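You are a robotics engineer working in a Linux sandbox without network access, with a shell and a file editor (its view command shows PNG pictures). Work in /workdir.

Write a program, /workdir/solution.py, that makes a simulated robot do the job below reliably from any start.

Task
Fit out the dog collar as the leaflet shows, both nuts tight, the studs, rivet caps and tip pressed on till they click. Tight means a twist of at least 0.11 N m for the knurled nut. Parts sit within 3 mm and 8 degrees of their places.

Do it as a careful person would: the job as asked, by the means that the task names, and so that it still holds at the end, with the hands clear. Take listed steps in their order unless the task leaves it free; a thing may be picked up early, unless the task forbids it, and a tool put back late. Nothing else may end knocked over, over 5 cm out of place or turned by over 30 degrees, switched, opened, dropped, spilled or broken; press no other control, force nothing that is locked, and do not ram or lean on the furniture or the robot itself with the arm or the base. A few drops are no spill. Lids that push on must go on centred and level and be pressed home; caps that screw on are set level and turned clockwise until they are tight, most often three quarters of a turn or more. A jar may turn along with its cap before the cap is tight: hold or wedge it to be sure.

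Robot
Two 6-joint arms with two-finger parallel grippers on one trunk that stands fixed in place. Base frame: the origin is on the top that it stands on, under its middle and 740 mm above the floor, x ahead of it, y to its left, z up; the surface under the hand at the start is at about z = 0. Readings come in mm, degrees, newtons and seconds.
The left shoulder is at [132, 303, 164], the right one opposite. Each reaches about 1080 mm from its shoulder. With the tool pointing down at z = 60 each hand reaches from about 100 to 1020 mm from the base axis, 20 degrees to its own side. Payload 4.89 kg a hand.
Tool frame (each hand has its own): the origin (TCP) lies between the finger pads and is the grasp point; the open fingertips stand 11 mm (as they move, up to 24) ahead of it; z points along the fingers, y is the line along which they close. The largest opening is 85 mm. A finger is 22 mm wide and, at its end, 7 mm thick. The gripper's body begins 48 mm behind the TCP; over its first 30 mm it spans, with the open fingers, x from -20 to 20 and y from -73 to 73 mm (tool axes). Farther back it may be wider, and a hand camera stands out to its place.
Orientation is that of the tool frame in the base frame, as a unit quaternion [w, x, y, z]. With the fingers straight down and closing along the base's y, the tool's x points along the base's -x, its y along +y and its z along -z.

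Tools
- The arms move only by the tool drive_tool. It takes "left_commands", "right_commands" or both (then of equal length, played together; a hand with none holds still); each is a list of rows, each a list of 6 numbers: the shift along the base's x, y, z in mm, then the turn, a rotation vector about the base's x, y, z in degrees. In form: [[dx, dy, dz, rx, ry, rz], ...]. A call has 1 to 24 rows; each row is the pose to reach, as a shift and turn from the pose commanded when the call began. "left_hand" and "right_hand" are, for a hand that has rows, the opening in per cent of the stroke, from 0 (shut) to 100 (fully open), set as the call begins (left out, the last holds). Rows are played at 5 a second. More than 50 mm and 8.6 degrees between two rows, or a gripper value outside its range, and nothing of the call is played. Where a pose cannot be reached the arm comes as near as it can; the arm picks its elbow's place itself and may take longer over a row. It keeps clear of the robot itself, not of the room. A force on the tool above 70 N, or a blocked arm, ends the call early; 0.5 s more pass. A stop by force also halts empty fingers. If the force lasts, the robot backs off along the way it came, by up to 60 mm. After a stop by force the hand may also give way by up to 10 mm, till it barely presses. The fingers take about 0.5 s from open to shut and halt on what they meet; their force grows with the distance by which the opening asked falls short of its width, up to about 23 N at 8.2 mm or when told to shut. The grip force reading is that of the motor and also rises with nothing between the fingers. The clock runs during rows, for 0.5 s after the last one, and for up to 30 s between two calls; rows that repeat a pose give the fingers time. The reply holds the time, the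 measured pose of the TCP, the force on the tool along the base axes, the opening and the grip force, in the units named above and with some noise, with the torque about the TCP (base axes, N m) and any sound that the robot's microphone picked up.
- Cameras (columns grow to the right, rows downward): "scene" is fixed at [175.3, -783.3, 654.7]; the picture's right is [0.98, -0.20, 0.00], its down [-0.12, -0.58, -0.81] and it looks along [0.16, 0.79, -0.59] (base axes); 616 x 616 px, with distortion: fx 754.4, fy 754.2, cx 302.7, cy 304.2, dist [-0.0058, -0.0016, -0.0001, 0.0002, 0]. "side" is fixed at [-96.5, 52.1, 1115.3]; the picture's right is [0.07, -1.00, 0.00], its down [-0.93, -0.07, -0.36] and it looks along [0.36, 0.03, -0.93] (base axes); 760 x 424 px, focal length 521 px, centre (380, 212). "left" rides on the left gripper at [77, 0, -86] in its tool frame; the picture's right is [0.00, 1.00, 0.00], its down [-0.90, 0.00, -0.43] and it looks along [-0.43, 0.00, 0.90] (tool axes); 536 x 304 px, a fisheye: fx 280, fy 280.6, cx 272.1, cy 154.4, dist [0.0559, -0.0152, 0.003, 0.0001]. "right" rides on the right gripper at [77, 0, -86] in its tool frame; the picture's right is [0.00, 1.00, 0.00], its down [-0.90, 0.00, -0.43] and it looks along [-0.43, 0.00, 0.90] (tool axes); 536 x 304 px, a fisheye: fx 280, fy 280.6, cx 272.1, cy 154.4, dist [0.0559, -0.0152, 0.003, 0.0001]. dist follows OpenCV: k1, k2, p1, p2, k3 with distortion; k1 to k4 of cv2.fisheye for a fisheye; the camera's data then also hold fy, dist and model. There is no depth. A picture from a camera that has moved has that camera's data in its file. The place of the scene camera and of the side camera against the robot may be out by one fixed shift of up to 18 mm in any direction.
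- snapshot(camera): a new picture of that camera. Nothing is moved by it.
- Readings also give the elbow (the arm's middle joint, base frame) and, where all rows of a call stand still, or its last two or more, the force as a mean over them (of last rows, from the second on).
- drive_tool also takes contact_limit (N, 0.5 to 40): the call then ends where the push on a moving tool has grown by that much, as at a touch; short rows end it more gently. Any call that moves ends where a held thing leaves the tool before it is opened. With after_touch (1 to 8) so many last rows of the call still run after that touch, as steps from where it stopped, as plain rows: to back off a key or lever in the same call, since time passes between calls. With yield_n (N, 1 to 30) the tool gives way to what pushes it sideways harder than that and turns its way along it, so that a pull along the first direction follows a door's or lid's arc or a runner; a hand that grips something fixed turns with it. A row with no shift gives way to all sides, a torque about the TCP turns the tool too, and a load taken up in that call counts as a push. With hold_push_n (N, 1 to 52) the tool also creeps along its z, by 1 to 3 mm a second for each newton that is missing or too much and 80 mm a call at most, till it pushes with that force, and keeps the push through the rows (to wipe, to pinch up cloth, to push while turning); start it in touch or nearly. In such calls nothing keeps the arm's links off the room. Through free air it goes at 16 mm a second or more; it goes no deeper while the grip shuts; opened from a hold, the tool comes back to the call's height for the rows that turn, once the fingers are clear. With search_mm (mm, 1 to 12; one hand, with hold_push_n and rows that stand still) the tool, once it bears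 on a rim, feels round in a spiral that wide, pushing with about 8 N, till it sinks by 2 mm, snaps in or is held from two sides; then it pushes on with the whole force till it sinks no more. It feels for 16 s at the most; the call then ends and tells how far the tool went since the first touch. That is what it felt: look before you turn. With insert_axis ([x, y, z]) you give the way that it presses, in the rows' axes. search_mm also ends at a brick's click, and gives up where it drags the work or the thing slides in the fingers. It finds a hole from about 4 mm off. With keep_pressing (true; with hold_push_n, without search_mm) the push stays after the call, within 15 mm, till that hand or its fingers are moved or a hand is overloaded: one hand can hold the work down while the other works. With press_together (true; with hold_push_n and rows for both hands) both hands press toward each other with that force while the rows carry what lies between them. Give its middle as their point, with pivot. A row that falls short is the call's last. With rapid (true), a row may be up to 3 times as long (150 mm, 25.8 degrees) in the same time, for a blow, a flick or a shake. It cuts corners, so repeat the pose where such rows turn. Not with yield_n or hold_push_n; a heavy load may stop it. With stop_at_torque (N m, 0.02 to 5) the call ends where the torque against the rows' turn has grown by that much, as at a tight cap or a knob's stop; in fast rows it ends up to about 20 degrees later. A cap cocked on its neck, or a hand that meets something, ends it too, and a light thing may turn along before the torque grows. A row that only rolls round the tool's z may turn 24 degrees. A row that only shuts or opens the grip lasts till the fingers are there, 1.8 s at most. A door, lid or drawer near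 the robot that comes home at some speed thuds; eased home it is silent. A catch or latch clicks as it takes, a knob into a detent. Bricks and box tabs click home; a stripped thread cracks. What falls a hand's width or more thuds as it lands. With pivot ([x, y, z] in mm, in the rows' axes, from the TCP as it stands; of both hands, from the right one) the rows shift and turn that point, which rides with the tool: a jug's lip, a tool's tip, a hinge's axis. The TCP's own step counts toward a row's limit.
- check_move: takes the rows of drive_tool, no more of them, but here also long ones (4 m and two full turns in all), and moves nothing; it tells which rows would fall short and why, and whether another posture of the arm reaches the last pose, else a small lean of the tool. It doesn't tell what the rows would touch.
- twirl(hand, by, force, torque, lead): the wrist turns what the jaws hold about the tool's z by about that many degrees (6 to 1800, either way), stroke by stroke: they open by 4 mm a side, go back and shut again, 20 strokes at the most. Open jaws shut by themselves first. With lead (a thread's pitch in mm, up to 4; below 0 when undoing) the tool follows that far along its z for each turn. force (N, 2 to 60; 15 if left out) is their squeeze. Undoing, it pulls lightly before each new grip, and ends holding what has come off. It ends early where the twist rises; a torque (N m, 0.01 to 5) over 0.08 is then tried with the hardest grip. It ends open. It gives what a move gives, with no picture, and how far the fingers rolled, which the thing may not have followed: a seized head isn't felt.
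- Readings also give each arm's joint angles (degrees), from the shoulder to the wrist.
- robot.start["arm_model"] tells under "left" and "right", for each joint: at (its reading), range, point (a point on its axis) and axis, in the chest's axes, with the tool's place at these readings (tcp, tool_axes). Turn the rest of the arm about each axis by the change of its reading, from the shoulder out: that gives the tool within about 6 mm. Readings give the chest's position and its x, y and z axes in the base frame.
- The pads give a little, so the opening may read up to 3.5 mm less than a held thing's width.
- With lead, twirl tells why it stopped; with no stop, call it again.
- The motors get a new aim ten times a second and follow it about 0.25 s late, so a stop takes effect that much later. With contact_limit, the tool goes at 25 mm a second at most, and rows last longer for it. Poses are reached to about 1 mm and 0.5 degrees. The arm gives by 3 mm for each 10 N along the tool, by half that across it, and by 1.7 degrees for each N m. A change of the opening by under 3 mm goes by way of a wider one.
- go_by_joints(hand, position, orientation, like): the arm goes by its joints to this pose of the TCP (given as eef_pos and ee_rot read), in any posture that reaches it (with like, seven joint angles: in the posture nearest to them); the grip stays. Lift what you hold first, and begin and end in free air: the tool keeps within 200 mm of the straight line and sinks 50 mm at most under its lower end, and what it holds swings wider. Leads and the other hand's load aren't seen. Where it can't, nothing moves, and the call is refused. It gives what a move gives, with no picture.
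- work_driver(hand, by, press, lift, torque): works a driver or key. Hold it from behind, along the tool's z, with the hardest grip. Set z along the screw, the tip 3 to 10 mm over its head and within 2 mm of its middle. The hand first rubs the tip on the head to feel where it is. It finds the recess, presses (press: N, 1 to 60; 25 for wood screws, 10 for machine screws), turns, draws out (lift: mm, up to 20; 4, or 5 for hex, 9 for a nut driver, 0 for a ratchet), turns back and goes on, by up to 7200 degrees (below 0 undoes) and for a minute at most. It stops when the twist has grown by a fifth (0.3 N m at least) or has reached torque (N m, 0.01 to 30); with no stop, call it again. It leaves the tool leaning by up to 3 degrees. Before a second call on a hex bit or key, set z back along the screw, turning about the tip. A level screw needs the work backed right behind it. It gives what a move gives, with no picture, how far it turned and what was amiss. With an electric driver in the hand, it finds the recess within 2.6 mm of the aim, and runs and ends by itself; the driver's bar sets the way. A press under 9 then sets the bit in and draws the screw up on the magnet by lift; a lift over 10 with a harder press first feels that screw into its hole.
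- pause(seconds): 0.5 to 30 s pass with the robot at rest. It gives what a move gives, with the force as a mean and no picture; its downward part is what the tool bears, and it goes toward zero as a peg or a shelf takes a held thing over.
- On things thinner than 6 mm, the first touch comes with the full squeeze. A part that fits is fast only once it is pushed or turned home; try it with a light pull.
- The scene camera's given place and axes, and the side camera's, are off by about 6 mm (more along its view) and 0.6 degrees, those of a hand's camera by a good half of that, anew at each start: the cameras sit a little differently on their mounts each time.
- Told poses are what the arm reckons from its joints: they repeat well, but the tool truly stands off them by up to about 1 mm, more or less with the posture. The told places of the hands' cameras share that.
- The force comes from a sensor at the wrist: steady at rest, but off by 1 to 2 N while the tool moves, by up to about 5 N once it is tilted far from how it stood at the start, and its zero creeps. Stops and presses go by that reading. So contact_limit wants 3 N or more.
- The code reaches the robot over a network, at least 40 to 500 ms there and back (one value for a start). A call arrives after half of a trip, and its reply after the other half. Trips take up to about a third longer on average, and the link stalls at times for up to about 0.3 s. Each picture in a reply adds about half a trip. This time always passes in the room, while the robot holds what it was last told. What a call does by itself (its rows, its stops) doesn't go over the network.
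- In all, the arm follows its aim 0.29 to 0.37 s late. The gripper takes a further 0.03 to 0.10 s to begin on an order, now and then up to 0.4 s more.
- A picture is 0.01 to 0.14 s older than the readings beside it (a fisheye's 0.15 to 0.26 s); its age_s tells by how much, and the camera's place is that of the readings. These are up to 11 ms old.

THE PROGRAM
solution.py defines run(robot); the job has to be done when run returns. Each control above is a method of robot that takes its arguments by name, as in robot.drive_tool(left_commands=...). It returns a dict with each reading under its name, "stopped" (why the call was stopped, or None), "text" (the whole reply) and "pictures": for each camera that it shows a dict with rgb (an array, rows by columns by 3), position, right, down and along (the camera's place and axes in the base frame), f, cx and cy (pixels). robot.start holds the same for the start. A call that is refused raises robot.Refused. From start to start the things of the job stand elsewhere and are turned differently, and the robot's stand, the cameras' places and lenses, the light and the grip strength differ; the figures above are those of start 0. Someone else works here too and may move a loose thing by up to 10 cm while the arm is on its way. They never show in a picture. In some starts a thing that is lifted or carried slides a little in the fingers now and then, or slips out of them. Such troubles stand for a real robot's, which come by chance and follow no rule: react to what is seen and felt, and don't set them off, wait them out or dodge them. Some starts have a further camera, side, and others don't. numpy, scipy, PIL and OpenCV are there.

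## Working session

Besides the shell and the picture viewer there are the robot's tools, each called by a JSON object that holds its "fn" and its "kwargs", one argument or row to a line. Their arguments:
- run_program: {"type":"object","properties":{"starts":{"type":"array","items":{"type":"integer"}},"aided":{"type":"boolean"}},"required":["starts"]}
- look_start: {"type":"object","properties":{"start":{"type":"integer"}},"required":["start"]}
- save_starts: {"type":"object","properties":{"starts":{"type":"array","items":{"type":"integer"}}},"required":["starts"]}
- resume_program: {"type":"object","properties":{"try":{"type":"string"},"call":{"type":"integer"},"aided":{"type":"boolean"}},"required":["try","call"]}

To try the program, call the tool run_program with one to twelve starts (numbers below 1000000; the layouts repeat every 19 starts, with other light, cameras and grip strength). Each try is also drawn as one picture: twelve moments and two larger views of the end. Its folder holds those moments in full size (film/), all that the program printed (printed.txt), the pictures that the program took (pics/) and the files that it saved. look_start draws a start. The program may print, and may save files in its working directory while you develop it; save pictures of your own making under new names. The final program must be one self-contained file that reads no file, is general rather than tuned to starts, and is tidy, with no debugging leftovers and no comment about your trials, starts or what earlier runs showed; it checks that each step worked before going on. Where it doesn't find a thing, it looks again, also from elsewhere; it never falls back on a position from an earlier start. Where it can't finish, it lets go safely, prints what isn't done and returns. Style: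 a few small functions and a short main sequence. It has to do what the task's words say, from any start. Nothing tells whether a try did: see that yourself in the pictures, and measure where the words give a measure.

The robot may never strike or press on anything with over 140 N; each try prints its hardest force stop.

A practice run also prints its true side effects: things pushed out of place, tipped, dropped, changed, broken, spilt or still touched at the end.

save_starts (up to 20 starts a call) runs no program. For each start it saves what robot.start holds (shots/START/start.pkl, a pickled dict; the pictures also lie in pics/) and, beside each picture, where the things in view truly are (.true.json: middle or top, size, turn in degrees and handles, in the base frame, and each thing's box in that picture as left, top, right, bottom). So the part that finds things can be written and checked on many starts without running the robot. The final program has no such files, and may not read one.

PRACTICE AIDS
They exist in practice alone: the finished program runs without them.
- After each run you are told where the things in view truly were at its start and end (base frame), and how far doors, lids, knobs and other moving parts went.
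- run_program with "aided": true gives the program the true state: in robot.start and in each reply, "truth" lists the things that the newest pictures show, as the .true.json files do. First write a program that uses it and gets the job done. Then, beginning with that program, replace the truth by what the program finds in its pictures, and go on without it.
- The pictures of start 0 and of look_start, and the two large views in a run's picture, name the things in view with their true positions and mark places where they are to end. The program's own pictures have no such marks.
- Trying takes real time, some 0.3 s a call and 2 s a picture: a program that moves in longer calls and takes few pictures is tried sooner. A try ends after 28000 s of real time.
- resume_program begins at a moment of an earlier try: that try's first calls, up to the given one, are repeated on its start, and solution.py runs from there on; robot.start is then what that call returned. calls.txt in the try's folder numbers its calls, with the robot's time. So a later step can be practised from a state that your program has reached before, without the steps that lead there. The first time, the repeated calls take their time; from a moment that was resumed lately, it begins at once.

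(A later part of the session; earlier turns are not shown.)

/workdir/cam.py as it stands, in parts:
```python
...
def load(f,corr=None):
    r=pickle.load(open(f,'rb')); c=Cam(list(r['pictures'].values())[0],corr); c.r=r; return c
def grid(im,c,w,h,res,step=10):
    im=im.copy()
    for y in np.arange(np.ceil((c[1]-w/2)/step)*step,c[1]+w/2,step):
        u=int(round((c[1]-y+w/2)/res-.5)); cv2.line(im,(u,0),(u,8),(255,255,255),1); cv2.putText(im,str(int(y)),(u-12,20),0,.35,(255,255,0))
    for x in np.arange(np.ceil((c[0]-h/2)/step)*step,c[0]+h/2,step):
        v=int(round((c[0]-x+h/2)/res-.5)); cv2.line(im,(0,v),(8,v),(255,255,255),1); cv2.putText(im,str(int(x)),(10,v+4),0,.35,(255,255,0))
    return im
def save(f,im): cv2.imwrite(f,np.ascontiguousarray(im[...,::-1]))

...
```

View /workdir/v/a.png

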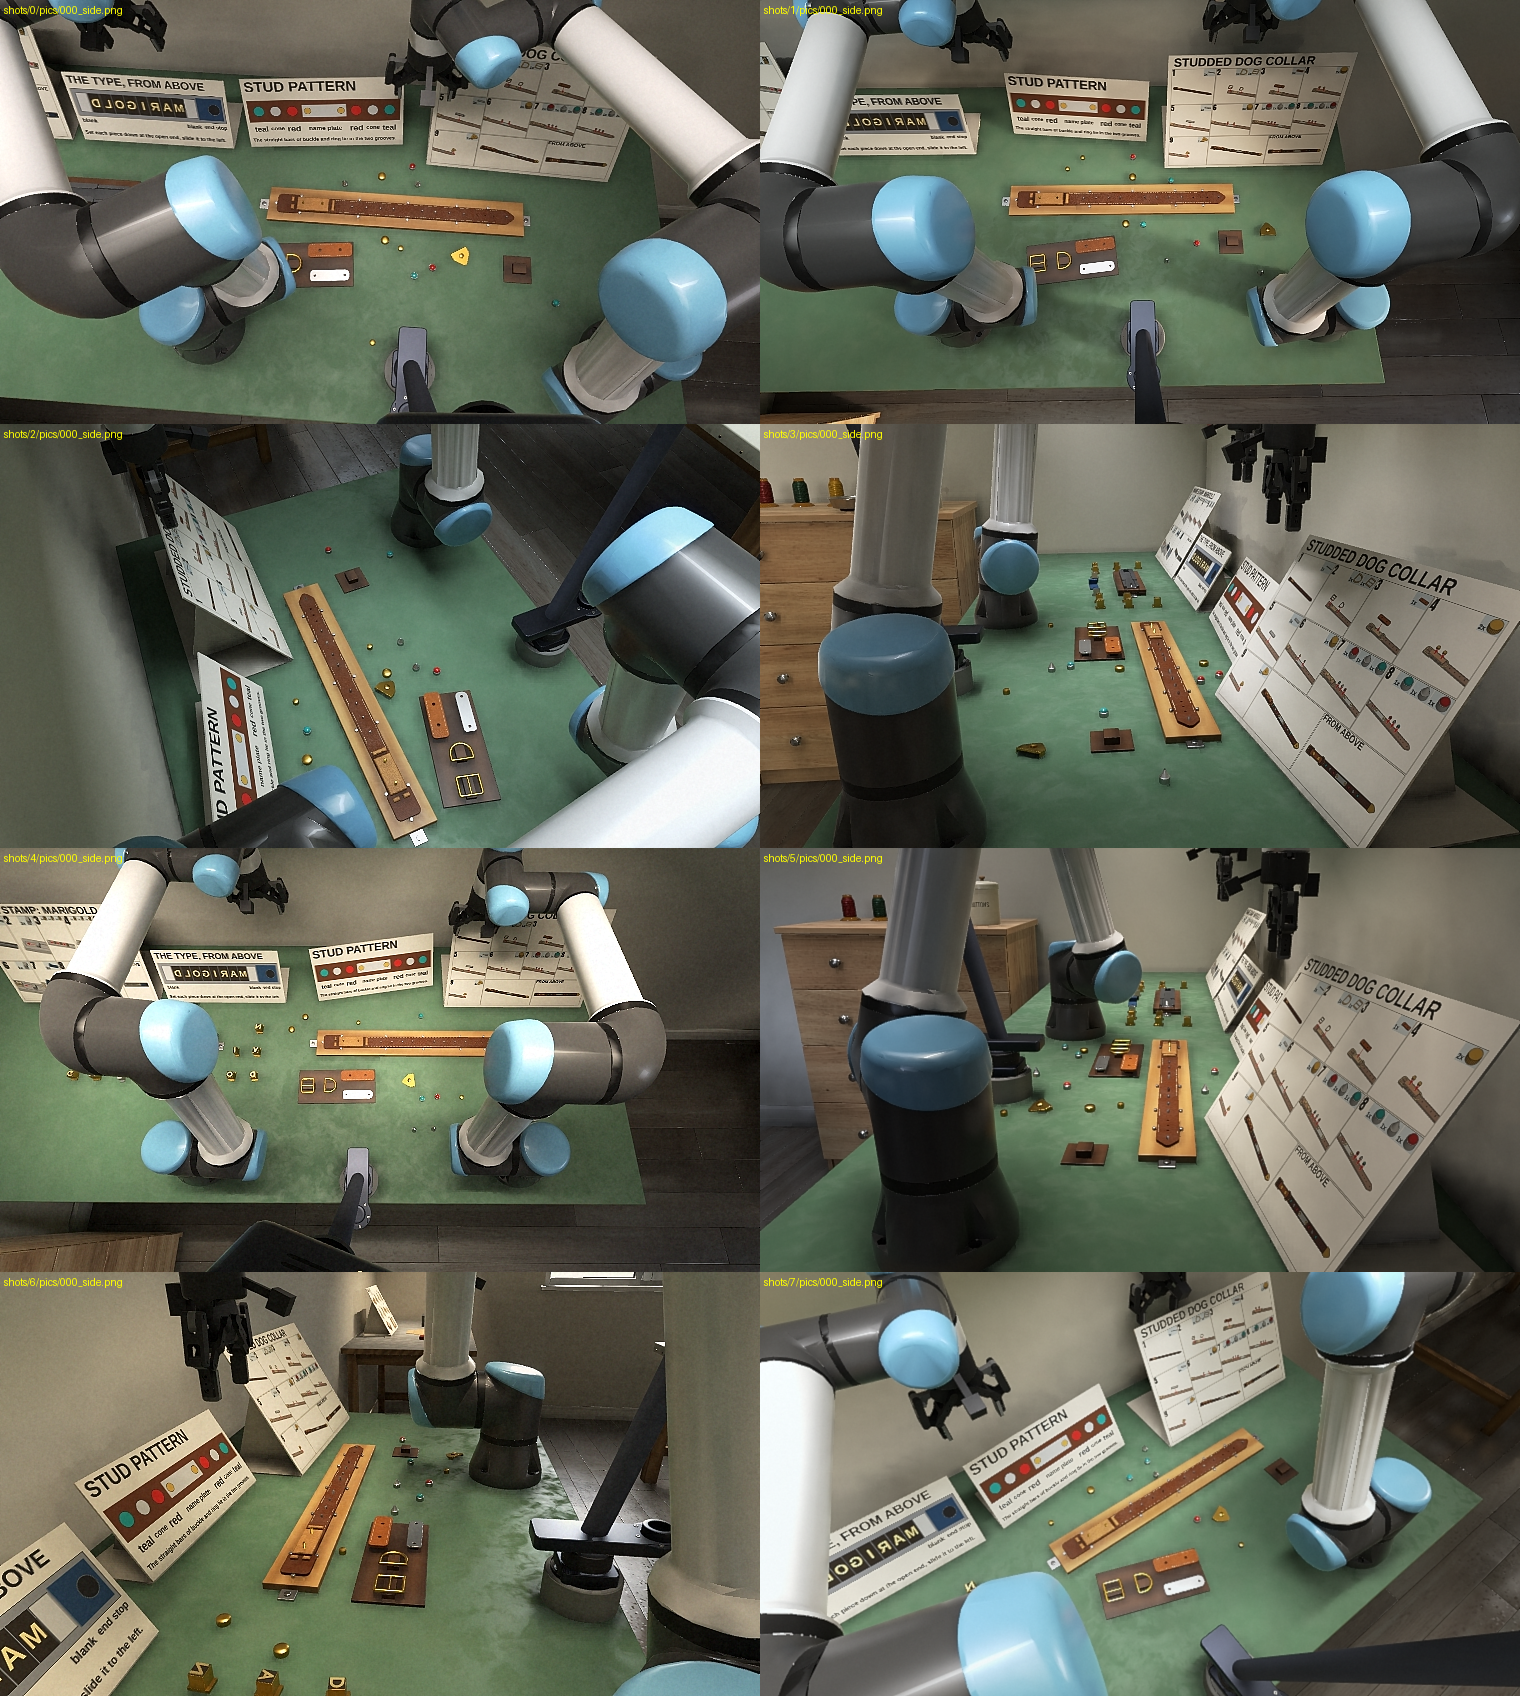

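```bash
cd /workdir && cut -c1-200 runs/010_start19/log.txt; cat runs/010_start19/printed.txt | tail -20 | cut -c1-600; for d in 006 007 008; do echo == $d; tail -40 runs/${d}_start0/log.txt | cut -c1-330; done
```

```text
down 14.7 [241.3, 183.9, 35.3] [ 0.  -0.2 -0.1] F [-0.4, -0.1, -0.1] M [0.02, -0.05, 0.0] w 45.2 0.1 | 
grip 16.6 [241.3, 183.9, 35.6] [ 0.  -0.2 -0.1] F [-0.5, 0.1, 0.1] M [-0.01, -0.08, 0.01] w 30.8 36.8 | 
lift 17.6 [241.3, 183.9, 70.0] [ 0.  -0.2 -0.1] F [-0.1, 0.0, -1.4] M [-0.02, 0.01, -0.01] w 30.8 36.6 | 
lower 23.8 [345.6, 233.4, 45.0] [-0.  -0.2  0. ] F [-0.3, 0.4, 0.5] M [-0.05, -0.06, 0.01] w 30.8 36.7 | stopped in row 12 (right hand): the force on the tool changed by as much as was asked; the comm
   TRUE cover tab [346.0, 234.0, 25.0] -90.0 0 [22.0, 27.0]
down 33.8 [276.4, 65.8, 26.4] [ 0.1 -0.1 -0.1] F [0.2, 0.5, 0.0] M [-0.06, 0.04, 0.01] w 32.5 0.0 | 
grip 35.1 [275.5, 65.9, 26.3] [ 0.1 -0.1 -0.1] F [-0.3, 0.6, 1.0] M [-0.07, -0.04, 0.0] w 18.0 36.3 | 
lift 36.1 [275.6, 65.9, 61.6] [ 0.1 -0.1 -0.1] F [-0.8, 1.2, -0.6] M [-0.15, -0.1, 0.0] w 18.0 36.5 | 
lower 46.5 [345.0, 254.8, 58.6] [ 0.1 -0.1 -0.2] F [0.8, 0.1, 0.3] M [-0.01, 0.09, 0.01] w 18.0 36.6 | stopped in row 4 (right hand): the force on the tool changed by as much as was asked; the command
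stroke 50.2 [344.5, 254.9, 57.7] [ 0.  -0.3  0. ] F [-0.3, 0.9, -1.7] M [-0.11, -0.04, 0.01] w 18.0 36.5 | 
stroke 61.0 [344.5, 254.9, 57.5] [-0.  -0.2  0.1] F [0.2, 0.6, -0.6] M [-0.03, 0.02, 0.0] w 17.7 37.1 | 
stroke 72.3 [344.9, 255.2, 56.8] [-0.3 -0.2  0. ] F [0.9, 0.4, -0.5] M [-0.04, 0.13, 0.03] w 17.7 36.8 | 
stroke 83.2 [344.6, 254.9, 55.8] [-0.2 -0.1  0. ] F [-0.3, 0.4, 0.2] M [-0.06, -0.06, 0.02] w 18.0 37.3 | 
stroke 94.2 [344.7, 255.2, 55.9] [-0.2 -0.1 -0.1] F [0.2, 0.9, 0.5] M [-0.1, 0.04, 0.01] w 17.7 36.9 | 
stroke 104.9 [344.8, 254.7, 54.9] [-0.3 -0.   0. ] F [-1.1, -0.4, 0.2] M [0.05, -0.12, 0.01] w 17.7 36.4 | 
   TRUE knurled nut [345.0, 254.0, 33.0] -172.0 0 [28.0, 38.0]
twist30 115.6 [345.0, 254.8, 54.4] [-0.3  0.1  0.1] F [0.5, 0.3, -0.2] M [-0.06, 0.07, -0.01] w 18.0 36.8 | 
twist30 118.6 [345.0, 254.7, 54.3] [-0.2  0.2  0. ] F [-0.7, 0.0, 0.1] M [-0.02, -0.09, -0.03] w 18.0 36.7 | 
twist30 121.6 [345.0, 254.6, 54.3] [0.  0.3 0.1] F [-0.2, 0.4, -0.3] M [-0.08, -0.04, -0.02] w 18.0 36.6 | 
twist30 124.6 [345.0, 254.6, 54.2] [0.2 0.2 0. ] F [-0.1, 0.0, 0.3] M [-0.01, -0.02, -0.03] w 18.0 36.7 | 
twist30 127.8 [344.9, 254.5, 54.1] [0.2 0.1 0.2] F [0.8, 0.1, -0.1] M [-0.01, 0.13, -0.02] w 18.0 37.0 | 
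twist8 130.6 [344.9, 254.5, 54.1] [ 0.4  0.1 -0.1] F [0.0, 0.9, 0.9] M [-0.13, 0.02, 0.0] w 18.0 36.7 | 
twist8 133.4 [344.9, 254.5, 54.1] [ 0.4 -0.1 -0. ] F [-0.1, 0.0, 0.0] M [-0.01, 0.0, -0.02] w 18.0 36.8 | 
   TRUE knurled nut [345.0, 254.0, 33.0] 22.0 0 [28.0, 38.0]
twist8 136.7 [344.8, 254.5, 54.1] [ 0.4 -0.1  0. ] F [0.2, -0.6, -0.3] M [0.06, 0.02, -0.01] w 18.0 36.5 | 
twist8 139.5 [344.8, 254.5, 54.1] [ 0.3 -0.2  0.2] F [0.2, -0.3, -0.4] M [0.03, 0.03, -0.01] w 18.0 37.5 | 
   TRUE knurled nut [345.0, 254.0, 33.0] 6.0 0 [27.0, 38.0]
twist8 142.9 [344.8, 254.5, 54.0] [ 0.3 -0.2 -0.1] F [0.6, 0.4, -0.2] M [-0.04, 0.1, 0.0] w 18.0 36.8 | 
twist8 145.7 [344.8, 254.5, 54.0] [ 0.4 -0.2  0. ] F [0.3, 0.4, 0.4] M [-0.04, 0.06, -0.01] w 18.0 37.1 | 
   TRUE knurled nut [345.0, 254.0, 33.0] -10.0 0 [27.0, 38.0]
twist8 149.1 [344.8, 254.6, 54.0] [ 0.4 -0.2 -0. ] F [0.0, 0.7, -0.1] M [-0.08, -0.01, -0.02] w 18.0 37.2 | 
twist8 151.9 [344.8, 254.6, 54.0] [ 0.3 -0.2 -0.1] F [0.3, 0.2, -0.2] M [-0.04, 0.04, 0.01] w 18.0 36.6 | 
   TRUE knurled nut [345.0, 254.0, 33.0] -26.0 0 [27.0, 38.0]
twist8 155.1 [344.7, 254.6, 54.0] [ 0.3 -0.4  0. ] F [0.1, 0.5, 0.1] M [-0.05, 0.04, -0.02] w 18.0 36.9 | 
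twist8 157.9 [344.7, 254.6, 54.0] [ 0.3 -0.4 -0. ] F [-0.3, 0.3, -0.5] M [-0.06, -0.03, 0.04] w 18.0 36.6 | 
   TRUE knurled nut [345.0, 254.0, 33.0] -42.0 0 [27.0, 38.0]
twist8 161.1 [344.7, 254.6, 53.9] [ 0.2 -0.4 -0. ] F [-0.5, 0.4, -0.1] M [-0.08, -0.06, 0.02] w 18.0 36.2 | 
twist8 163.9 [344.8, 254.6, 54.1] [ 0.2 -0.4 -0.1] F [0.3, -0.6, -0.4] M [0.13, 0.04, 0.03] w 18.0 36.4 | 
   TRUE knurled nut [345.0, 254.0, 33.0] -58.0 0 [28.0, 38.0]
twist8 167.2 [344.8, 254.7, 54.0] [ 0.1 -0.4 -0.1] F [0.2, 0.6, 0.1] M [-0.01, 0.03, 0.02] w 18.0 37.1 | 
twist8 170.0 [344.9, 254.7, 54.0] [-0.  -0.4 -0.2] F [0.0, 0.4, -0.8] M [-0.05, -0.02, 0.04] w 17.7 37.2 | 
   TRUE knurled nut [346.0, 254.0, 33.0] -64.0 0 [27.0, 38.0]
twist8 173.2 [344.9, 254.7, 54.0] [-0.1 -0.5 -0.4] F [0.0, 0.5, -0.4] M [-0.05, 0.01, 0.06] w 17.2 36.4 | 
twist8 176.0 [344.9, 254.8, 54.0] [-0.1 -0.5 -0.3] F [0.4, -0.2, -0.2] M [0.07, 0.06, 0.09] w 17.7 37.4 | 
   TRUE knurled nut [346.0, 254.0, 33.0] -75.0 0 [27.0, 38.0]
twist8 179.3 [344.9, 254.9, 54.0] [-0.2 -0.4 -0.3] F [0.2, 1.1, 0.3] M [-0.11, 0.04, 0.1] w 17.7 36.5 | 
twist8 182.1 [344.9, 254.9, 54.0] [-0.1 -0.3 -0.2] F [0.0, 0.2, -0.2] M [-0.03, -0.01, 0.07] w 18.0 36.9 | 
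   TRUE knurled nut [346.0, 254.0, 33.0] -80.0 0 [27.0, 38.0]
twist8 185.3 [344.9, 254.9, 54.0] [-0.2 -0.3 -0.1] F [0.3, 1.0, 0.1] M [-0.13, 0.03, 0.07] w 17.7 37.3 | 
twist8 188.1 [345.0, 254.9, 54.0] [-0.3 -0.2 -0.1] F [0.3, 0.5, -0.3] M [-0.02, 0.07, 0.07] w 17.2 37.4 | 
   TRUE knurled nut [345.0, 254.0, 33.0] -80.0 0 [27.0, 38.0]
== 006
[19.4, -31.7, 0.0, 81.0, 49.4, 90.3, -25.6]
park 7.4 [50.1, 200.9, 540.1] [-0.  -0.3  0.1] F [0.0, 0.5, -0.2] M [-0.05, 0.03, 0.0] w 85.2 0.0 |  
[55.3, -31.6, 0.0, 80.9, 49.3, 90.2, -12.1]
park 9.0 [-75.6, 247.4, 540.1] [ 0.  -0.3  0.2] F [-0.1, 0.7, 0.1] M [-0.07, 0.0, -0.02] w 85.2 0.0 |  
[91.0, -31.5, 0.0, 80.8, 49.3, 90.3, 1.3]
[[345.0, 260.4, 99.6], [346.0, 260.4, 100.7], [346.0, 260.4, 100.6], [346.0, 260.4, 100.6], [345.9, 260.4, 100.6], [347.1, 260.1, 100.7], [347.0, 260.1, 100.7], [347.0, 260.1, 100.7], [347.8, 259.8, 100.8], [347.8, 259.8, 100.8]]
[[348.1, 260.7, 100.7], [348.0, 260.7, 100.7], [348.0, 260.7, 100.7], [348.0, 260.7, 100.6], [348.4, 261.9, 100.6], [348.4, 261.9, 100.7], [348.4, 261.8, 100.6], [348.4, 262.8, 100.4], [348.4, 262.8, 100.5], [348.4, 262.8, 100.5]]
[[347.6, 262.7, 98.3], [347.7, 262.8, 96.4], [347.6, 262.8, 94.4], [347.6, 263.1, 92.2], [347.7, 262.9, 90.5], [347.8, 262.9, 88.4], [347.7, 262.9, 86.1], [347.5, 263.0, 84.2], [347.6, 262.9, 82.1], [347.8, 262.9, 80.1]]
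down 54.0 [200.6, 323.2, 36.1] [0.  0.  0.1] F [-0.1, 0.2, 0.0] M [-0.02, -0.02, 0.03] w 58.0 0.1 |  
grip 55.9 [200.2, 324.0, 40.3] [0.2 0.4 0.1] F [-3.2, -0.4, 8.0] M [-0.1, 0.25, -0.01] w 17.6 22.2 |  
lift 57.2 [201.3, 323.4, 70.7] [0.2 0.  0.1] F [-0.2, -0.1, -0.5] M [0.01, -0.03, 0.0] w 4.4 19.5 |  
   TRUE buckle [201.0, 323.0, 53.0] -85.0 89 [30.0, 75.0]
   TRUE buckle [346.0, 289.0, 39.0] -90.0 90 [17.0, 61.0]
lower 66.8 [345.2, 288.8, 48.6] [ 0.2 -0.2 -0.2] F [-0.3, 0.7, 2.7] M [0.13, -0.06, 0.01] w 4.4 19.1 | stopped in row 4 (right hand): the force on the tool changed by as much as was asked; the commanded pose now lies on the row's line, as far along as the tool got stopped in row 4 (right hand): the force on the tool changed by a
open 68.4 [344.8, 288.0, 48.2] [ 0.1 -0.1 -0.2] F [0.0, 0.0, 0.0] M [0.01, -0.03, 0.03] w 56.4 0.5 |  
   TRUE buckle [365.0, 289.0, 20.0] -90.0 0 [17.0, 22.0]
down 75.2 [205.6, 264.3, 36.0] [-0.5  0.1 -0.1] F [-0.7, -0.3, -0.2] M [0.07, -0.1, 0.02] w 58.0 0.1 |  
grip 77.4 [205.9, 264.5, 41.8] [-0.2 -0.   0.1] F [-0.8, -1.0, 13.5] M [0.03, -0.01, -0.01] w 5.6 3.4 |  
lift 78.9 [206.1, 264.5, 60.4] [-0.2  0.1  0.1] F [-0.1, 0.0, 0.2] M [0.03, -0.02, 0.01] w 0.0 18.7 | stopped in row 1 (right hand): the held thing left the tool; the commanded pose is now the measured one stopped in row 1 (right hand): the held thing left the tool; the commanded pose is now the measured one
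   TRUE lead ring [217.0, 259.0, 16.0] -82.0 0 [13.0, 18.0]
   TRUE parts rest [215.0, 241.0, 7.0] -88.0 0 [0.0, 13.0]
lower 85.8 [345.3, 183.6, 45.8] [-0.2 -0.2 -0.1] F [-0.4, 0.2, 0.9] M [-0.02, -0.06, 0.02] w 0.0 19.3 | stopped in row 7 (right hand): the force on the tool changed by as much as was asked; the commanded pose now lies on the row's line, as far along as the tool got stopped in row 7 (right hand): the force on the tool changed by 
open 87.4 [345.4, 183.6, 46.0] [-0.2 -0.2 -0.1] F [-0.5, -0.4, -0.6] M [0.06, -0.07, 0.02] w 56.8 0.1 |  
down 93.8 [241.4, 183.8, 37.2] [0.4 0.1 0.1] F [-0.3, -0.2, 0.3] M [0.03, -0.03, 0.02] w 44.8 0.0 |  
grip 95.8 [241.4, 183.8, 37.3] [0.4 0.1 0.1] F [-0.3, -0.3, 0.2] M [0.03, -0.03, 0.02] w 30.8 22.8 |  
lift 97.0 [241.1, 183.6, 72.6] [0.4 0.1 0.1] F [-0.1, 0.4, -0.6] M [-0.04, -0.01, 0.0] w 30.8 22.6 |  
   TRUE cover tab [242.0, 182.0, 51.0] -85.0 1 [48.0, 54.0]
   TRUE cover tab [345.0, 231.0, 40.0] -90.0 1 [37.0, 43.0]
lower 105.5 [345.2, 233.5, 46.5] [0.4 0.1 0.3] F [-0.6, -0.3, 0.0] M [0.02, -0.08, 0.02] w 30.8 22.8 | stopped in row 13 (right hand): the force on the tool changed by as much as was asked; the commanded pose now lies on the row's line, as far along as the tool got stopped in row 13 (right hand): the force on the tool changed by
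open 106.9 [345.2, 232.5, 46.2] [ 0.4  0.1 -0.1] F [-0.3, -0.2, 0.0] M [0.01, -0.04, 0.01] w 41.6 0.2 |  
   TRUE buckle [365.0, 289.0, 20.0] -90.0 0 [17.0, 22.0]
   TRUE cover tab [346.0, 232.0, 25.0] -90.0 0 [22.0, 27.0]
down 115.4 [276.0, 65.7, 26.7] [ 0.1  0.  -0.3] F [-0.4, -0.3, -0.1] M [0.03, -0.04, 0.02] w 31.6 0.1 |  
grip 116.8 [275.9, 65.7, 26.5] [ 0.1  0.  -0.3] F [-0.3, -0.5, -0.2] M [0.06, -0.03, 0.03] w 18.0 23.0 |  
lift 118.1 [275.7, 65.7, 61.9] [ 0.1  0.  -0.3] F [-0.4, -0.1, -0.3] M [0.03, -0.06, 0.0] w 18.0 22.4 |  
   TRUE knurled nut [276.0, 66.0, 40.0] 92.0 0 [35.0, 46.0]
   TRUE cover tab [346.0, 232.0, 25.0] -90.0 0 [22.0, 27.0]
   TRUE knurled nut [346.0, 255.0, 41.0] 92.0 0 [36.0, 46.0]
lower 125.1 [345.1, 254.8, 58.2] [ 0.1  0.  -0.3] F [-0.8, 0.4, 0.8] M [-0.03, -0.12, 0.02] w 18.0 23.0 | stopped in row 5 (right hand): the force on the tool changed by as much as was asked; the commanded pose now lies on the row's line, as far along as the tool got stopped in row 5 (right hand): the force on the tool changed b
   TRUE knurled nut [346.0, 255.0, 37.0] 93.0 0 [32.0, 43.0]
== 007
s 125.1 [345.2, 255.0, 58.4] [ 0.1 -0.   0. ] F [-0.8, 0.4, 0.8] M [-0.03, -0.12, 0.02] w 18.0 22.2 | stopped in row 5 (right hand): the force on the tool changed by as much as was asked; the commanded pose now lies on the row's line, as far along as the tool got stopped in row 5 (right hand): the force on the tool changed by as
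   TRUE knurled nut [346.0, 255.0, 37.0] 93.0 0 [32.0, 43.0]
turn120 128.8 [345.4, 255.1, 58.2] [  -0.    -0.  -118.6] F [0.3, 2.1, 4.5] M [0.03, -0.01, 0.02] w 18.0 23.0 | right hand out of reach, approached as far as the arm can: row 10 (row 10: joint 6 at its end (1 is at the shoulder); short by 0.0 mm and 1.0 degrees) 
   TRUE knurled nut [346.0, 255.0, 37.0] -26.0 0 [32.0, 42.0]
twirl 163.8 [344.6, 255.0, 57.6] [-0.  -0.4 61.4] F [-0.6, -0.1, -0.2] M [0.01, -0.06, 0.02] w 28.0 0.1 | fingers rolled: 360.0 / strokes: 4 
   TRUE knurled nut [345.0, 255.0, 36.0] -25.0 0 [31.0, 42.0]
twirl 191.9 [345.1, 255.2, 56.4] [-0.2 -0.6 61.4] F [-0.3, -0.1, -0.3] M [0.02, -0.03, 0.0] w 28.0 0.2 | fingers rolled: 360.0 / strokes: 4 
   TRUE knurled nut [345.0, 254.0, 36.0] -25.0 0 [30.0, 41.0]
twirl 220.7 [344.5, 255.0, 55.4] [-0.2 -0.2 61.1] F [-0.2, 0.3, -0.7] M [-0.02, -0.04, 0.01] w 28.0 0.0 | fingers rolled: 360.0 / strokes: 4 
   TRUE knurled nut [345.0, 255.0, 35.0] -24.0 0 [30.0, 40.0]
twirl 249.4 [344.6, 254.5, 54.6] [-0.2 -0.8 61.1] F [-0.3, -0.1, -0.7] M [0.01, -0.07, 0.02] w 28.0 0.1 | fingers rolled: 360.0 / strokes: 4 
   TRUE knurled nut [345.0, 254.0, 34.0] -22.0 0 [29.0, 39.0]
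twirl 277.0 [344.5, 254.4, 53.6] [ 0.2 -0.8 60.9] F [-0.3, 0.1, -0.6] M [-0.03, -0.04, 0.02] w 28.0 0.2 | fingers rolled: 360.0 / strokes: 4 
   TRUE knurled nut [345.0, 255.0, 33.0] -18.0 0 [28.0, 38.0]
== 008
twirl 304.6 [345.2, 254.3, 53.3] [  1.   -0.9 -19.3] F [-0.4, 0.1, -0.5] M [-0.01, -0.05, -0.01] w 27.6 0.1 | fingers rolled: 235.0 / strokes: 4 / stopped: the twist at the wrist rose to the torque asked for
   TRUE knurled nut [346.0, 254.0, 33.0] 86.0 0 [27.0, 38.0]
regrip 306.9 [345.2, 254.2, 53.4] [  1.   -0.9 -19.3] F [-0.4, -0.4, -0.3] M [0.0, -0.01, 0.01] w 17.2 22.6 | 
twist 308.4 [345.2, 254.2, 53.4] [  1.   -0.9 -22.1] F [-0.2, 0.1, -0.4] M [-0.01, -0.03, 0.1] w 17.6 22.7 | 
twist 310.1 [345.2, 254.2, 53.4] [  0.9  -0.9 -25.3] F [0.1, -0.4, -0.6] M [0.05, 0.02, 0.11] w 17.6 23.0 | 
twist 311.7 [345.3, 254.2, 53.4] [  0.9  -0.9 -28. ] F [-0.2, -0.3, -0.6] M [0.04, -0.04, 0.13] w 17.6 23.5 | 
twist 313.3 [345.3, 254.2, 53.4] [  0.9  -0.9 -31. ] F [-0.1, 0.0, -0.3] M [0.0, 0.02, 0.13] w 17.6 22.6 | 
twist 315.0 [345.3, 254.3, 53.4] [  0.9  -0.9 -34. ] F [-0.1, -0.1, -0.4] M [0.02, 0.0, 0.15] w 17.6 22.9 | 
twist 316.6 [345.3, 254.3, 53.4] [  0.8  -1.  -37. ] F [-0.1, 0.0, -0.2] M [0.0, 0.0, 0.13] w 17.6 22.6 | 
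twist 318.3 [345.3, 254.3, 53.4] [  0.9  -1.  -39.9] F [0.1, 0.0, -0.5] M [0.0, 0.0, 0.14] w 18.0 23.3 | 
twist 319.9 [345.3, 254.3, 53.4] [  0.9  -1.  -43.1] F [-0.3, -0.1, -0.4] M [0.0, -0.05, 0.13] w 18.0 23.1 | 
   TRUE knurled nut [346.0, 254.0, 33.0] 76.0 0 [27.0, 38.0]
down 327.0 [431.7, 84.0, 25.7] [ 0.   0.2 -0.3] F [0.1, -0.1, -0.4] M [0.01, 0.0, 0.02] w 32.0 0.1 | 
grip 328.4 [431.7, 83.9, 25.7] [ 0.1  0.2 -0.3] F [-0.2, -0.3, -0.1] M [0.06, -0.02, 0.02] w 18.0 22.5 | 
lift 329.7 [432.0, 84.2, 61.1] [ 0.1  0.1 -0.3] F [0.1, -0.2, -0.8] M [0.04, 0.01, 0.0] w 18.0 23.2 | 
lower 341.1 [344.6, 210.8, 57.7] [ 0.  -0.1 -0.1] F [-0.2, 0.2, 0.2] M [-0.04, -0.02, 0.03] w 18.0 23.2 | stopped in row 6 (right hand): the force on the tool changed by as much as was asked; the commanded pose now lies on the row's line, as far along as the tool got
stroke 345.4 [345.0, 210.8, 57.0] [-0.1  0.1  0. ] F [-0.5, -0.5, 2.8] M [-0.04, -0.03, 0.05] w 18.0 22.4 | 
   TRUE knurled nut [345.0, 211.0, 37.0] -75.0 0 [31.0, 42.0]
stroke 358.0 [344.8, 211.4, 55.4] [-0.1  0.1 -0. ] F [-0.3, -0.2, -0.1] M [0.02, -0.04, 0.03] w 17.6 22.5 | 
   TRUE knurled nut [345.0, 211.0, 36.0] -35.0 0 [31.0, 41.0]
stroke 370.8 [345.1, 211.4, 53.9] [0.  0.  0.1] F [-1.0, -0.6, 3.1] M [-0.01, -0.06, 0.04] w 17.6 22.4 | 
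   TRUE knurled nut [345.0, 211.0, 35.0] 5.0 0 [30.0, 41.0]
stroke 383.6 [344.9, 211.5, 52.1] [-0.2  0.   0. ] F [0.2, 0.0, -0.6] M [0.0, 0.01, 0.03] w 18.0 22.6 | 
   TRUE knurled nut [345.0, 211.0, 35.0] 45.0 0 [29.0, 40.0]
stroke 397.8 [345.1, 211.1, 51.1] [ 0.   0.  -0.1] F [-0.6, -2.3, 2.6] M [0.01, 0.02, 0.06] w 17.6 22.5 | 
   TRUE knurled nut [345.0, 211.0, 34.0] 87.0 0 [29.0, 39.0]
stroke 410.8 [344.9, 211.3, 51.1] [ 0.  0. -0.] F [0.3, 1.5, 5.2] M [0.0, 0.03, 0.04] w 17.6 22.5 | 
   TRUE knurled nut [345.0, 211.0, 33.0] 123.0 0 [28.0, 38.0]
stroke 421.9 [345.0, 211.1, 51.1] [ 0.  0. -0.] F [0.7, 0.7, 1.0] M [0.03, 0.01, 0.04] w 18.0 23.3 | stopped in row 2 (right hand): the torque grew by the amount asked; the commanded pose is now the measured one
   TRUE knurled nut [345.0, 211.0, 33.0] 123.0 0 [28.0, 38.0]
twist 424.2 [345.0, 211.1, 51.1] [ 0.   0.  -2.8] F [0.4, 0.2, -0.5] M [-0.04, 0.06, 0.02] w 18.0 22.7 | 
twist 425.8 [345.0, 211.1, 51.1] [ 0.  0. -6.] F [0.1, -0.2, -0.7] M [0.04, 0.03, 0.02] w 18.0 23.3 | 
twist 427.4 [345.0, 211.1, 51.1] [ 0.   0.  -8.8] F [-0.1, 0.2, -0.4] M [-0.04, -0.01, 0.03] w 18.0 22.4 | 
twist 429.1 [345.0, 211.1, 51.1] [  0.   0. -12.] F [0.1, -0.1, -1.1] M [0.0, 0.02, 0.02] w 18.0 22.5 | 
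twist 430.7 [345.0, 211.1, 51.1] [  0.    0.  -14.8] F [-0.2, 0.4, -0.5] M [-0.05, -0.03, 0.02] w 18.0 22.9 | 
twist 432.3 [345.0, 211.1, 51.1] [  0.    0.  -17.8] F [-0.2, -0.1, -0.6] M [0.02, -0.02, 0.07] w 18.0 22.7 | 
twist 433.9 [345.0, 211.1, 51.1] [  0.    0.  -20.9] F [-0.1, -0.3, -0.7] M [0.02, -0.01, 0.04] w 18.0 23.1 | 
twist 435.6 [345.0, 211.1, 51.1] [  0.    0.  -23.8] F [0.3, -0.1, -0.7] M [0.0, 0.05, 0.02] w 18.0 22.8 | 
   TRUE knurled nut [345.0, 211.0, 33.0] 99.0 0 [28.0, 38.0]
```

```bash
cd /workdir && python - <<'E'
import pickle,numpy as np,cv2
from cam import grid,save
def plan(p,c,w,h,res,z=0):
    u,v=np.meshgrid((np.arange(int(w/res))+.5)*res-w/2,(np.arange(int(h/res))+.5)*res-h/2)
    P=np.stack([c[0]-v,c[1]-u,np.full_like(u,z)],-1)-p['position']
    q=P@np.array([p['right'],p['down'],p['along']]).T
    m=(q[...,:2]/np.maximum(q[...,2:],1)*p['f']+[p['cx'],p['cy']]).astype(np.float32)
    return grid(cv2.remap(p['rgb'],m[...,0],m[...,1],cv2.INTER_LINEAR),c,w,h,res,100)
ims=[]
for s,cam in ((5,'side'),(5,'scene'),(13,'side'),(13,'scene'),(8,'side'),(8,'scene'),(18,'side'),(0,'side')):
    st=pickle.load(open(f'shots/{s}/start.pkl','rb'))
    im=plan(st['pictures'][cam],(330,0),1500,900,2); cv2.putText(im,f'{s}{cam}',(40,440),0,.6,(255,255,0)); ims.append(im)
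save('v/a.png',np.vstack([np.hstack(ims[i:i+2]) for i in range(0,8,2)]))
E
```

```text
(no output)
```

View /workdir/v/a.png

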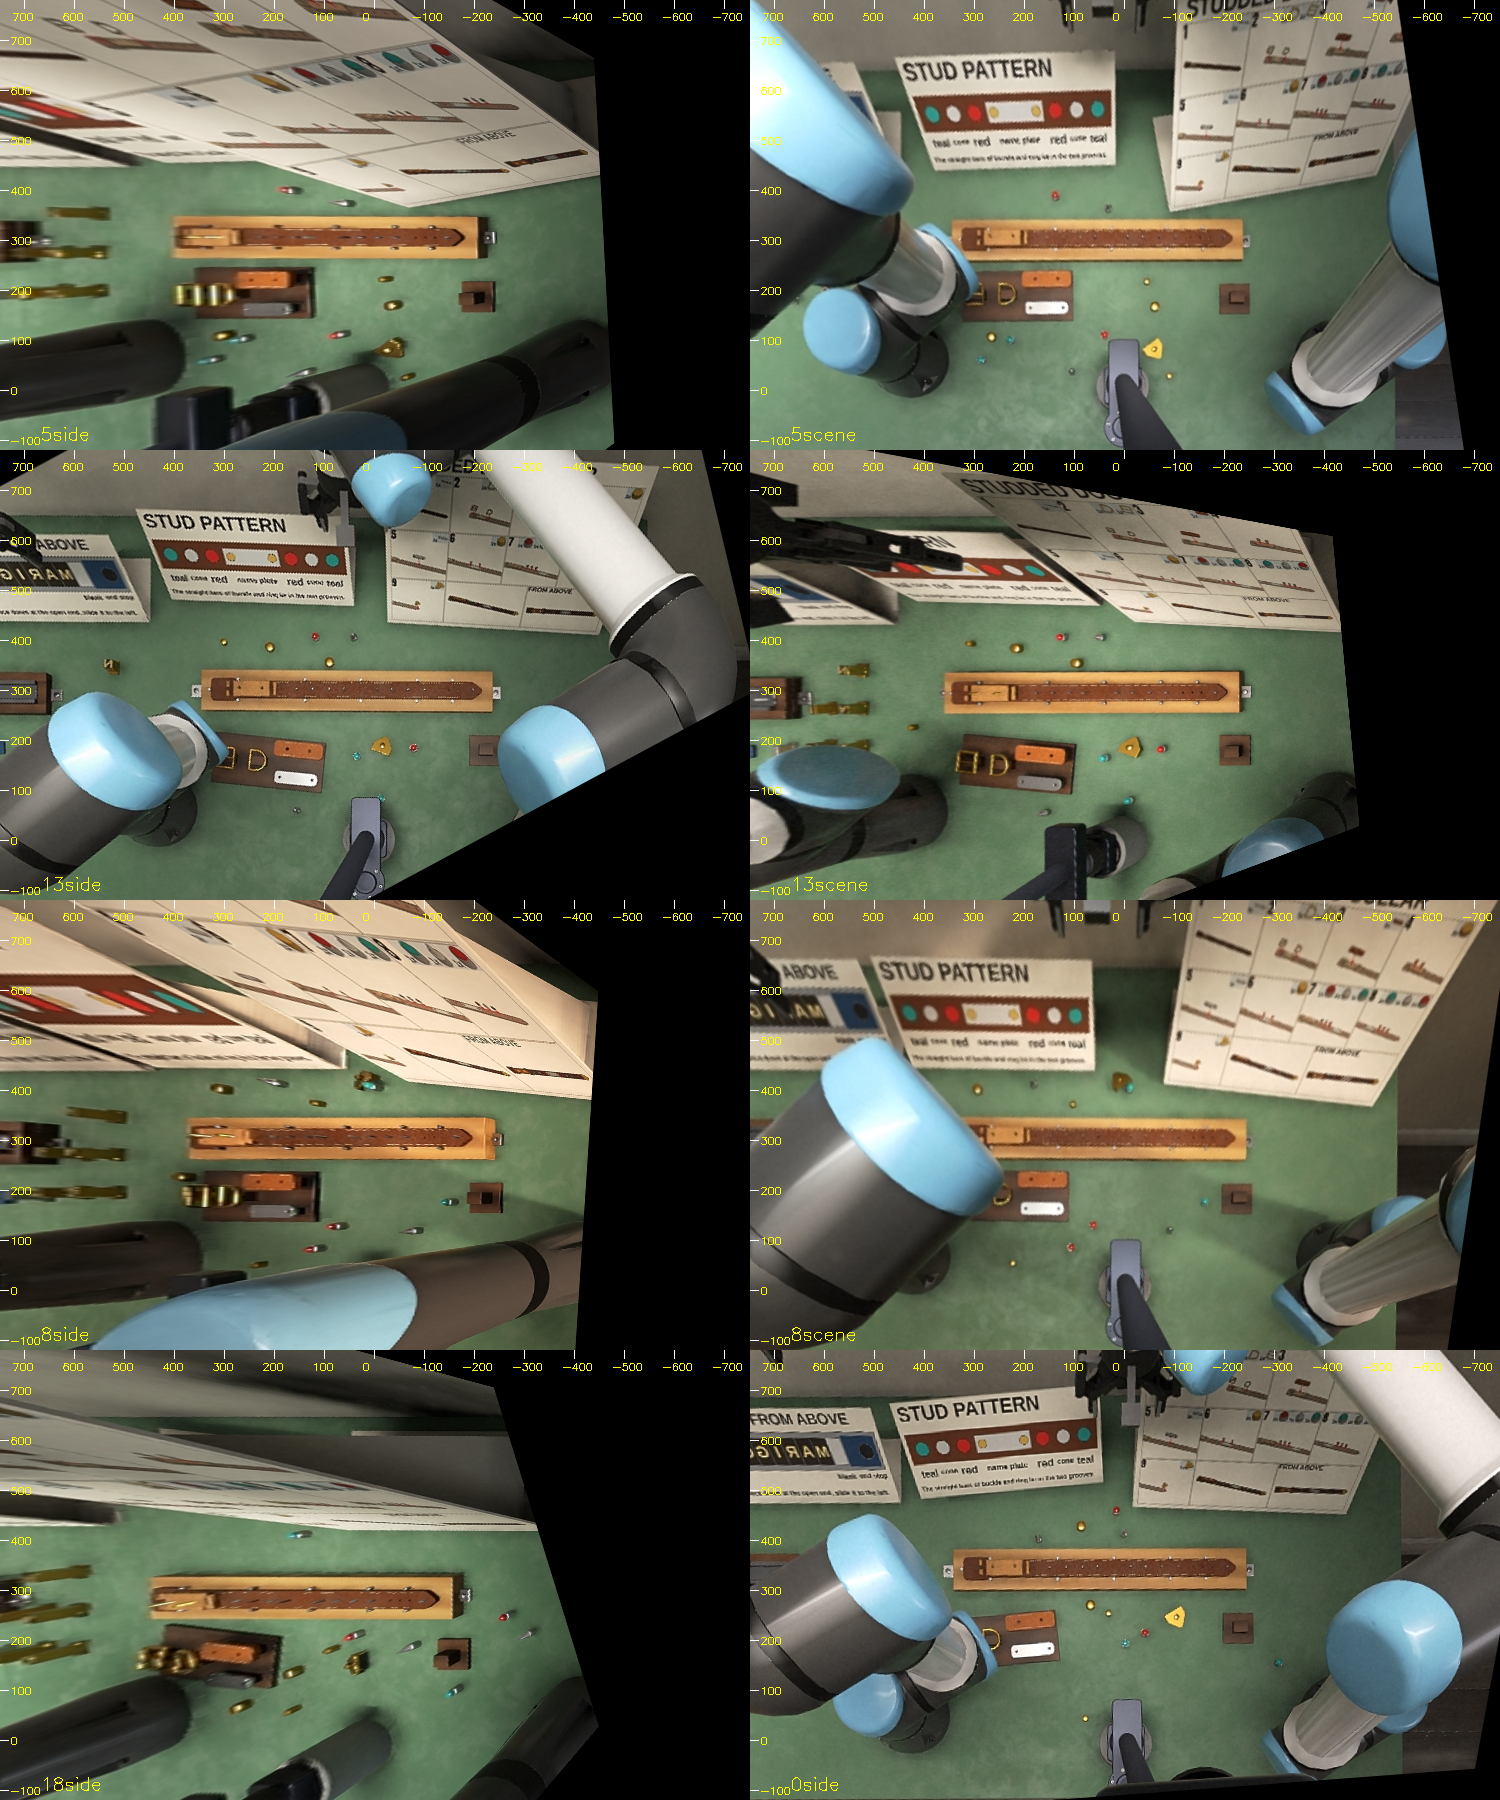

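```bash
cd /workdir
cat > motion.py <<'E'
import cv2
import numpy as np
from scipy.spatial.transform import Rotation

LANE_X = 310.0


def attitude(yaw, pitch=0.0):
    """Tool axes with the fingers down, pitched about their closing line, then turned about z."""
    return Rotation.from_euler("ZY", [yaw, 180 + pitch], degrees=True).as_matrix()


class Hand:
    """One arm. A pose is (x, y, z, yaw, pitch), with the yaw counted through whole turns."""

    def __init__(self, robot, side):
        self.robot, self.side = robot, side
        self.sign = 1 if side == "left" else -1
        self.base = np.array(robot.start["arm_model"][side]["point"][0][:2])
        self.read(robot.start)

    def read(self, reply):
        w, x, y, z = reply[self.side + "_ee_rot"]
        self.axes = Rotation.from_quat([x, y, z, w]).as_matrix()
        joints = reply[self.side + "_joint angles"]
        rough = self.sign * (joints[6] - joints[0])
        yaw = np.degrees(np.arctan2(-self.axes[0, 1], self.axes[1, 1]))
        pitch = np.degrees(np.arctan2(self.axes[2, 0], -self.axes[2, 2]))
        self.pose = np.r_[reply[self.side + "_eef_pos"], rough + (yaw - rough + 180) % 360 - 180, pitch]
        self.width = reply[self.side + "_width"]
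        self.push = reply[self.side + "_force"][2]
        self.twist = reply[self.side + "_moment"][2]
        return reply

    def drive(self, rows, width=None, **options):
        options[self.side + "_commands"] = np.round(rows, 3).tolist()
        if width is not None:
            options[self.side + "_hand"] = min(100.0, width / 0.85)
        return self.read(self.robot.drive_tool(**options))

    def rows(self, poses):
        turns = [Rotation.from_matrix(attitude(*pose[3:]) @ self.axes.T) for pose in poses]
        return [np.r_[pose[:3] - self.pose[:3], turn.as_rotvec(degrees=True)] for pose, turn in zip(poses, turns)]

    def steps(self, way, mm, degrees):
        poses, last = [], self.pose
        for pose in np.array(way, float):
            change = pose - last
            count = np.ceil(max(np.linalg.norm(change[:3]) / mm, np.hypot(*change[3:]) / degrees, 1))
            poses += list(np.linspace(last, pose, int(count) + 1)[1:])
            last = pose
        return poses

    def glide(self, way, width=None, mm=45, **options):
        poses = self.steps(way, mm, 7.2)
        poses.append(poses[-1])
        for first in range(0, len(poses), 24):
            reply = self.drive(self.rows(poses[first:first + 24]), width, **options)
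            if reply["stopped"]:
                break
        return reply

    def check(self, way):
        rows = np.round(self.rows(self.steps(way, 1000, 60)), 3).tolist()
        return self.robot.check_move(**{self.side + "_commands": rows})["text"]

    def look(self):
        return self.robot.snapshot(camera=self.side)["pictures"][self.side]

    def park(self):
        offset = self.pose[:2] - self.base
        radius, bearing = np.hypot(*offset), np.degrees(np.arctan2(offset[1], offset[0]))
        self.glide([np.r_[self.pose[:2], max(self.pose[2], 340), self.pose[3:]]])
        way = []
        for t in np.linspace(1 / 6, 1, 6):
            angle = np.radians(bearing + (-128 * self.sign - bearing) * t)
            r, z = np.interp(t, [0, 0.5], [radius, 220]), np.interp(t, [0, 0.5], [self.pose[2], 540])
            way.append([*(self.base + r * np.array([np.cos(angle), np.sin(angle)])), z,
                        self.pose[3] + (-90 * self.sign - self.pose[3]) * t, 0])
        self.glide(way)
E
cat > debug.py <<'E'


import pickle as _pk, time as _tm, traceback as _tb
def note(*a):
    def f(x):
        if isinstance(x, (np.ndarray, list, tuple)) and len(x) and isinstance(np.ravel(x)[0], (float, np.floating)): return np.round(np.array(x, float), 2).tolist()
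        return round(float(x), 2) if isinstance(x, (float, np.floating)) else x
    print(*map(f, a), file=open('log.txt', 'a'))
class _Rec:
    def __init__(s, robot):
        s.robot = robot; s.start = robot.start; s.Refused = robot.Refused; s.n = 0; s.pics = 0; s.truth = None
        s.f = open('rec.pkl', 'wb'); s.keep('start', {}, robot.start)
    def keep(s, name, kw, r):
        r = dict(r); r['pictures'] = {k: {**p, 'rgb': cv2.imencode('.png', p['rgb'])[1]} for k, p in (r.get('pictures') or {}).items()}
        _pk.dump((name, kw, r), s.f); s.f.flush()
    def __getattr__(s, name):
        def call(**kw):
            r = getattr(s.robot, name)(**kw); s.n += 1; s.keep(name, kw, r)
            if r.get('truth'): s.truth = r['truth']
            side = 'left' if any(k.startswith('left') for k in kw) or 'left' in kw.values() else 'right'
            if name == 'snapshot': s.pics += 1; note(f'  #{s.n} picture {s.pics - 1}'); return r
            extra = ' / '.join(l for l in r['text'].split('\n') if l.strip() and not l.startswith(('clock', 'left_', 'right_', 'chest', 'left joints', 'right joints')))
            if name == 'check_move': note(f'  #{s.n} check', extra[:200]); return r
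            j = r[side + '_joint angles']; rows = kw.get(side + '_commands', [])
            note(f'  #{s.n} {r["clock"]} {name if name != "drive_tool" else len(rows)} {side[0]}', r[side + '_eef_pos'], round((j[6] - j[0]) * (1 if side == 'left' else -1)), 'F', r[side + '_force'], 'Mz', r[side + '_moment'][2], 'w', r[side + '_width'], r[side + '_grasp_force'], extra[:130])
            return r
        return call
_run = run
def run(robot):
    global REC
    REC = _Rec(robot); t = _tm.time()
    try: _run(REC)
    except Exception: note(_tb.format_exc()); print(_tb.format_exc()[-600:])
    print('real', round(_tm.time() - t), 'from', _tm.strftime('%H:%M:%S', _tm.gmtime(t)))
E
cat > explore8.py <<'E'


SURVEY = [(370, -400, 250, 0, 10), (370, -150, 250, 0, 10), (370, 100, 250, 0, 10), (370, 330, 250, 0, 10),
          (270, 300, 250, 0, 38), (270, 110, 250, 0, 38), (270, -110, 250, 0, 38), (320, -300, 250, 0, 45), (330, -520, 250, 0, 45)]
def run(robot):
    R, L = Hand(robot, 'right'), Hand(robot, 'left')
    L.park()
    R.glide([np.r_[R.pose[:2], max(R.pose[2], 340), R.pose[3:]], (370, R.pose[1], 340, 0, 0)])
    for p in SURVEY:
        R.glide([p]); R.look()
E
cat motion.py explore8.py debug.py > solution.py; python -c "
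from motion import *
print(attitude(0,0).round(2),attitude(0,30).round(2))"
```

```text
[[-1.  0.  0.]
 [ 0.  1.  0.]
 [-0.  0. -1.]] [[-0.87  0.   -0.5 ]
 [ 0.    1.    0.  ]
 [ 0.5   0.   -0.87]]
```

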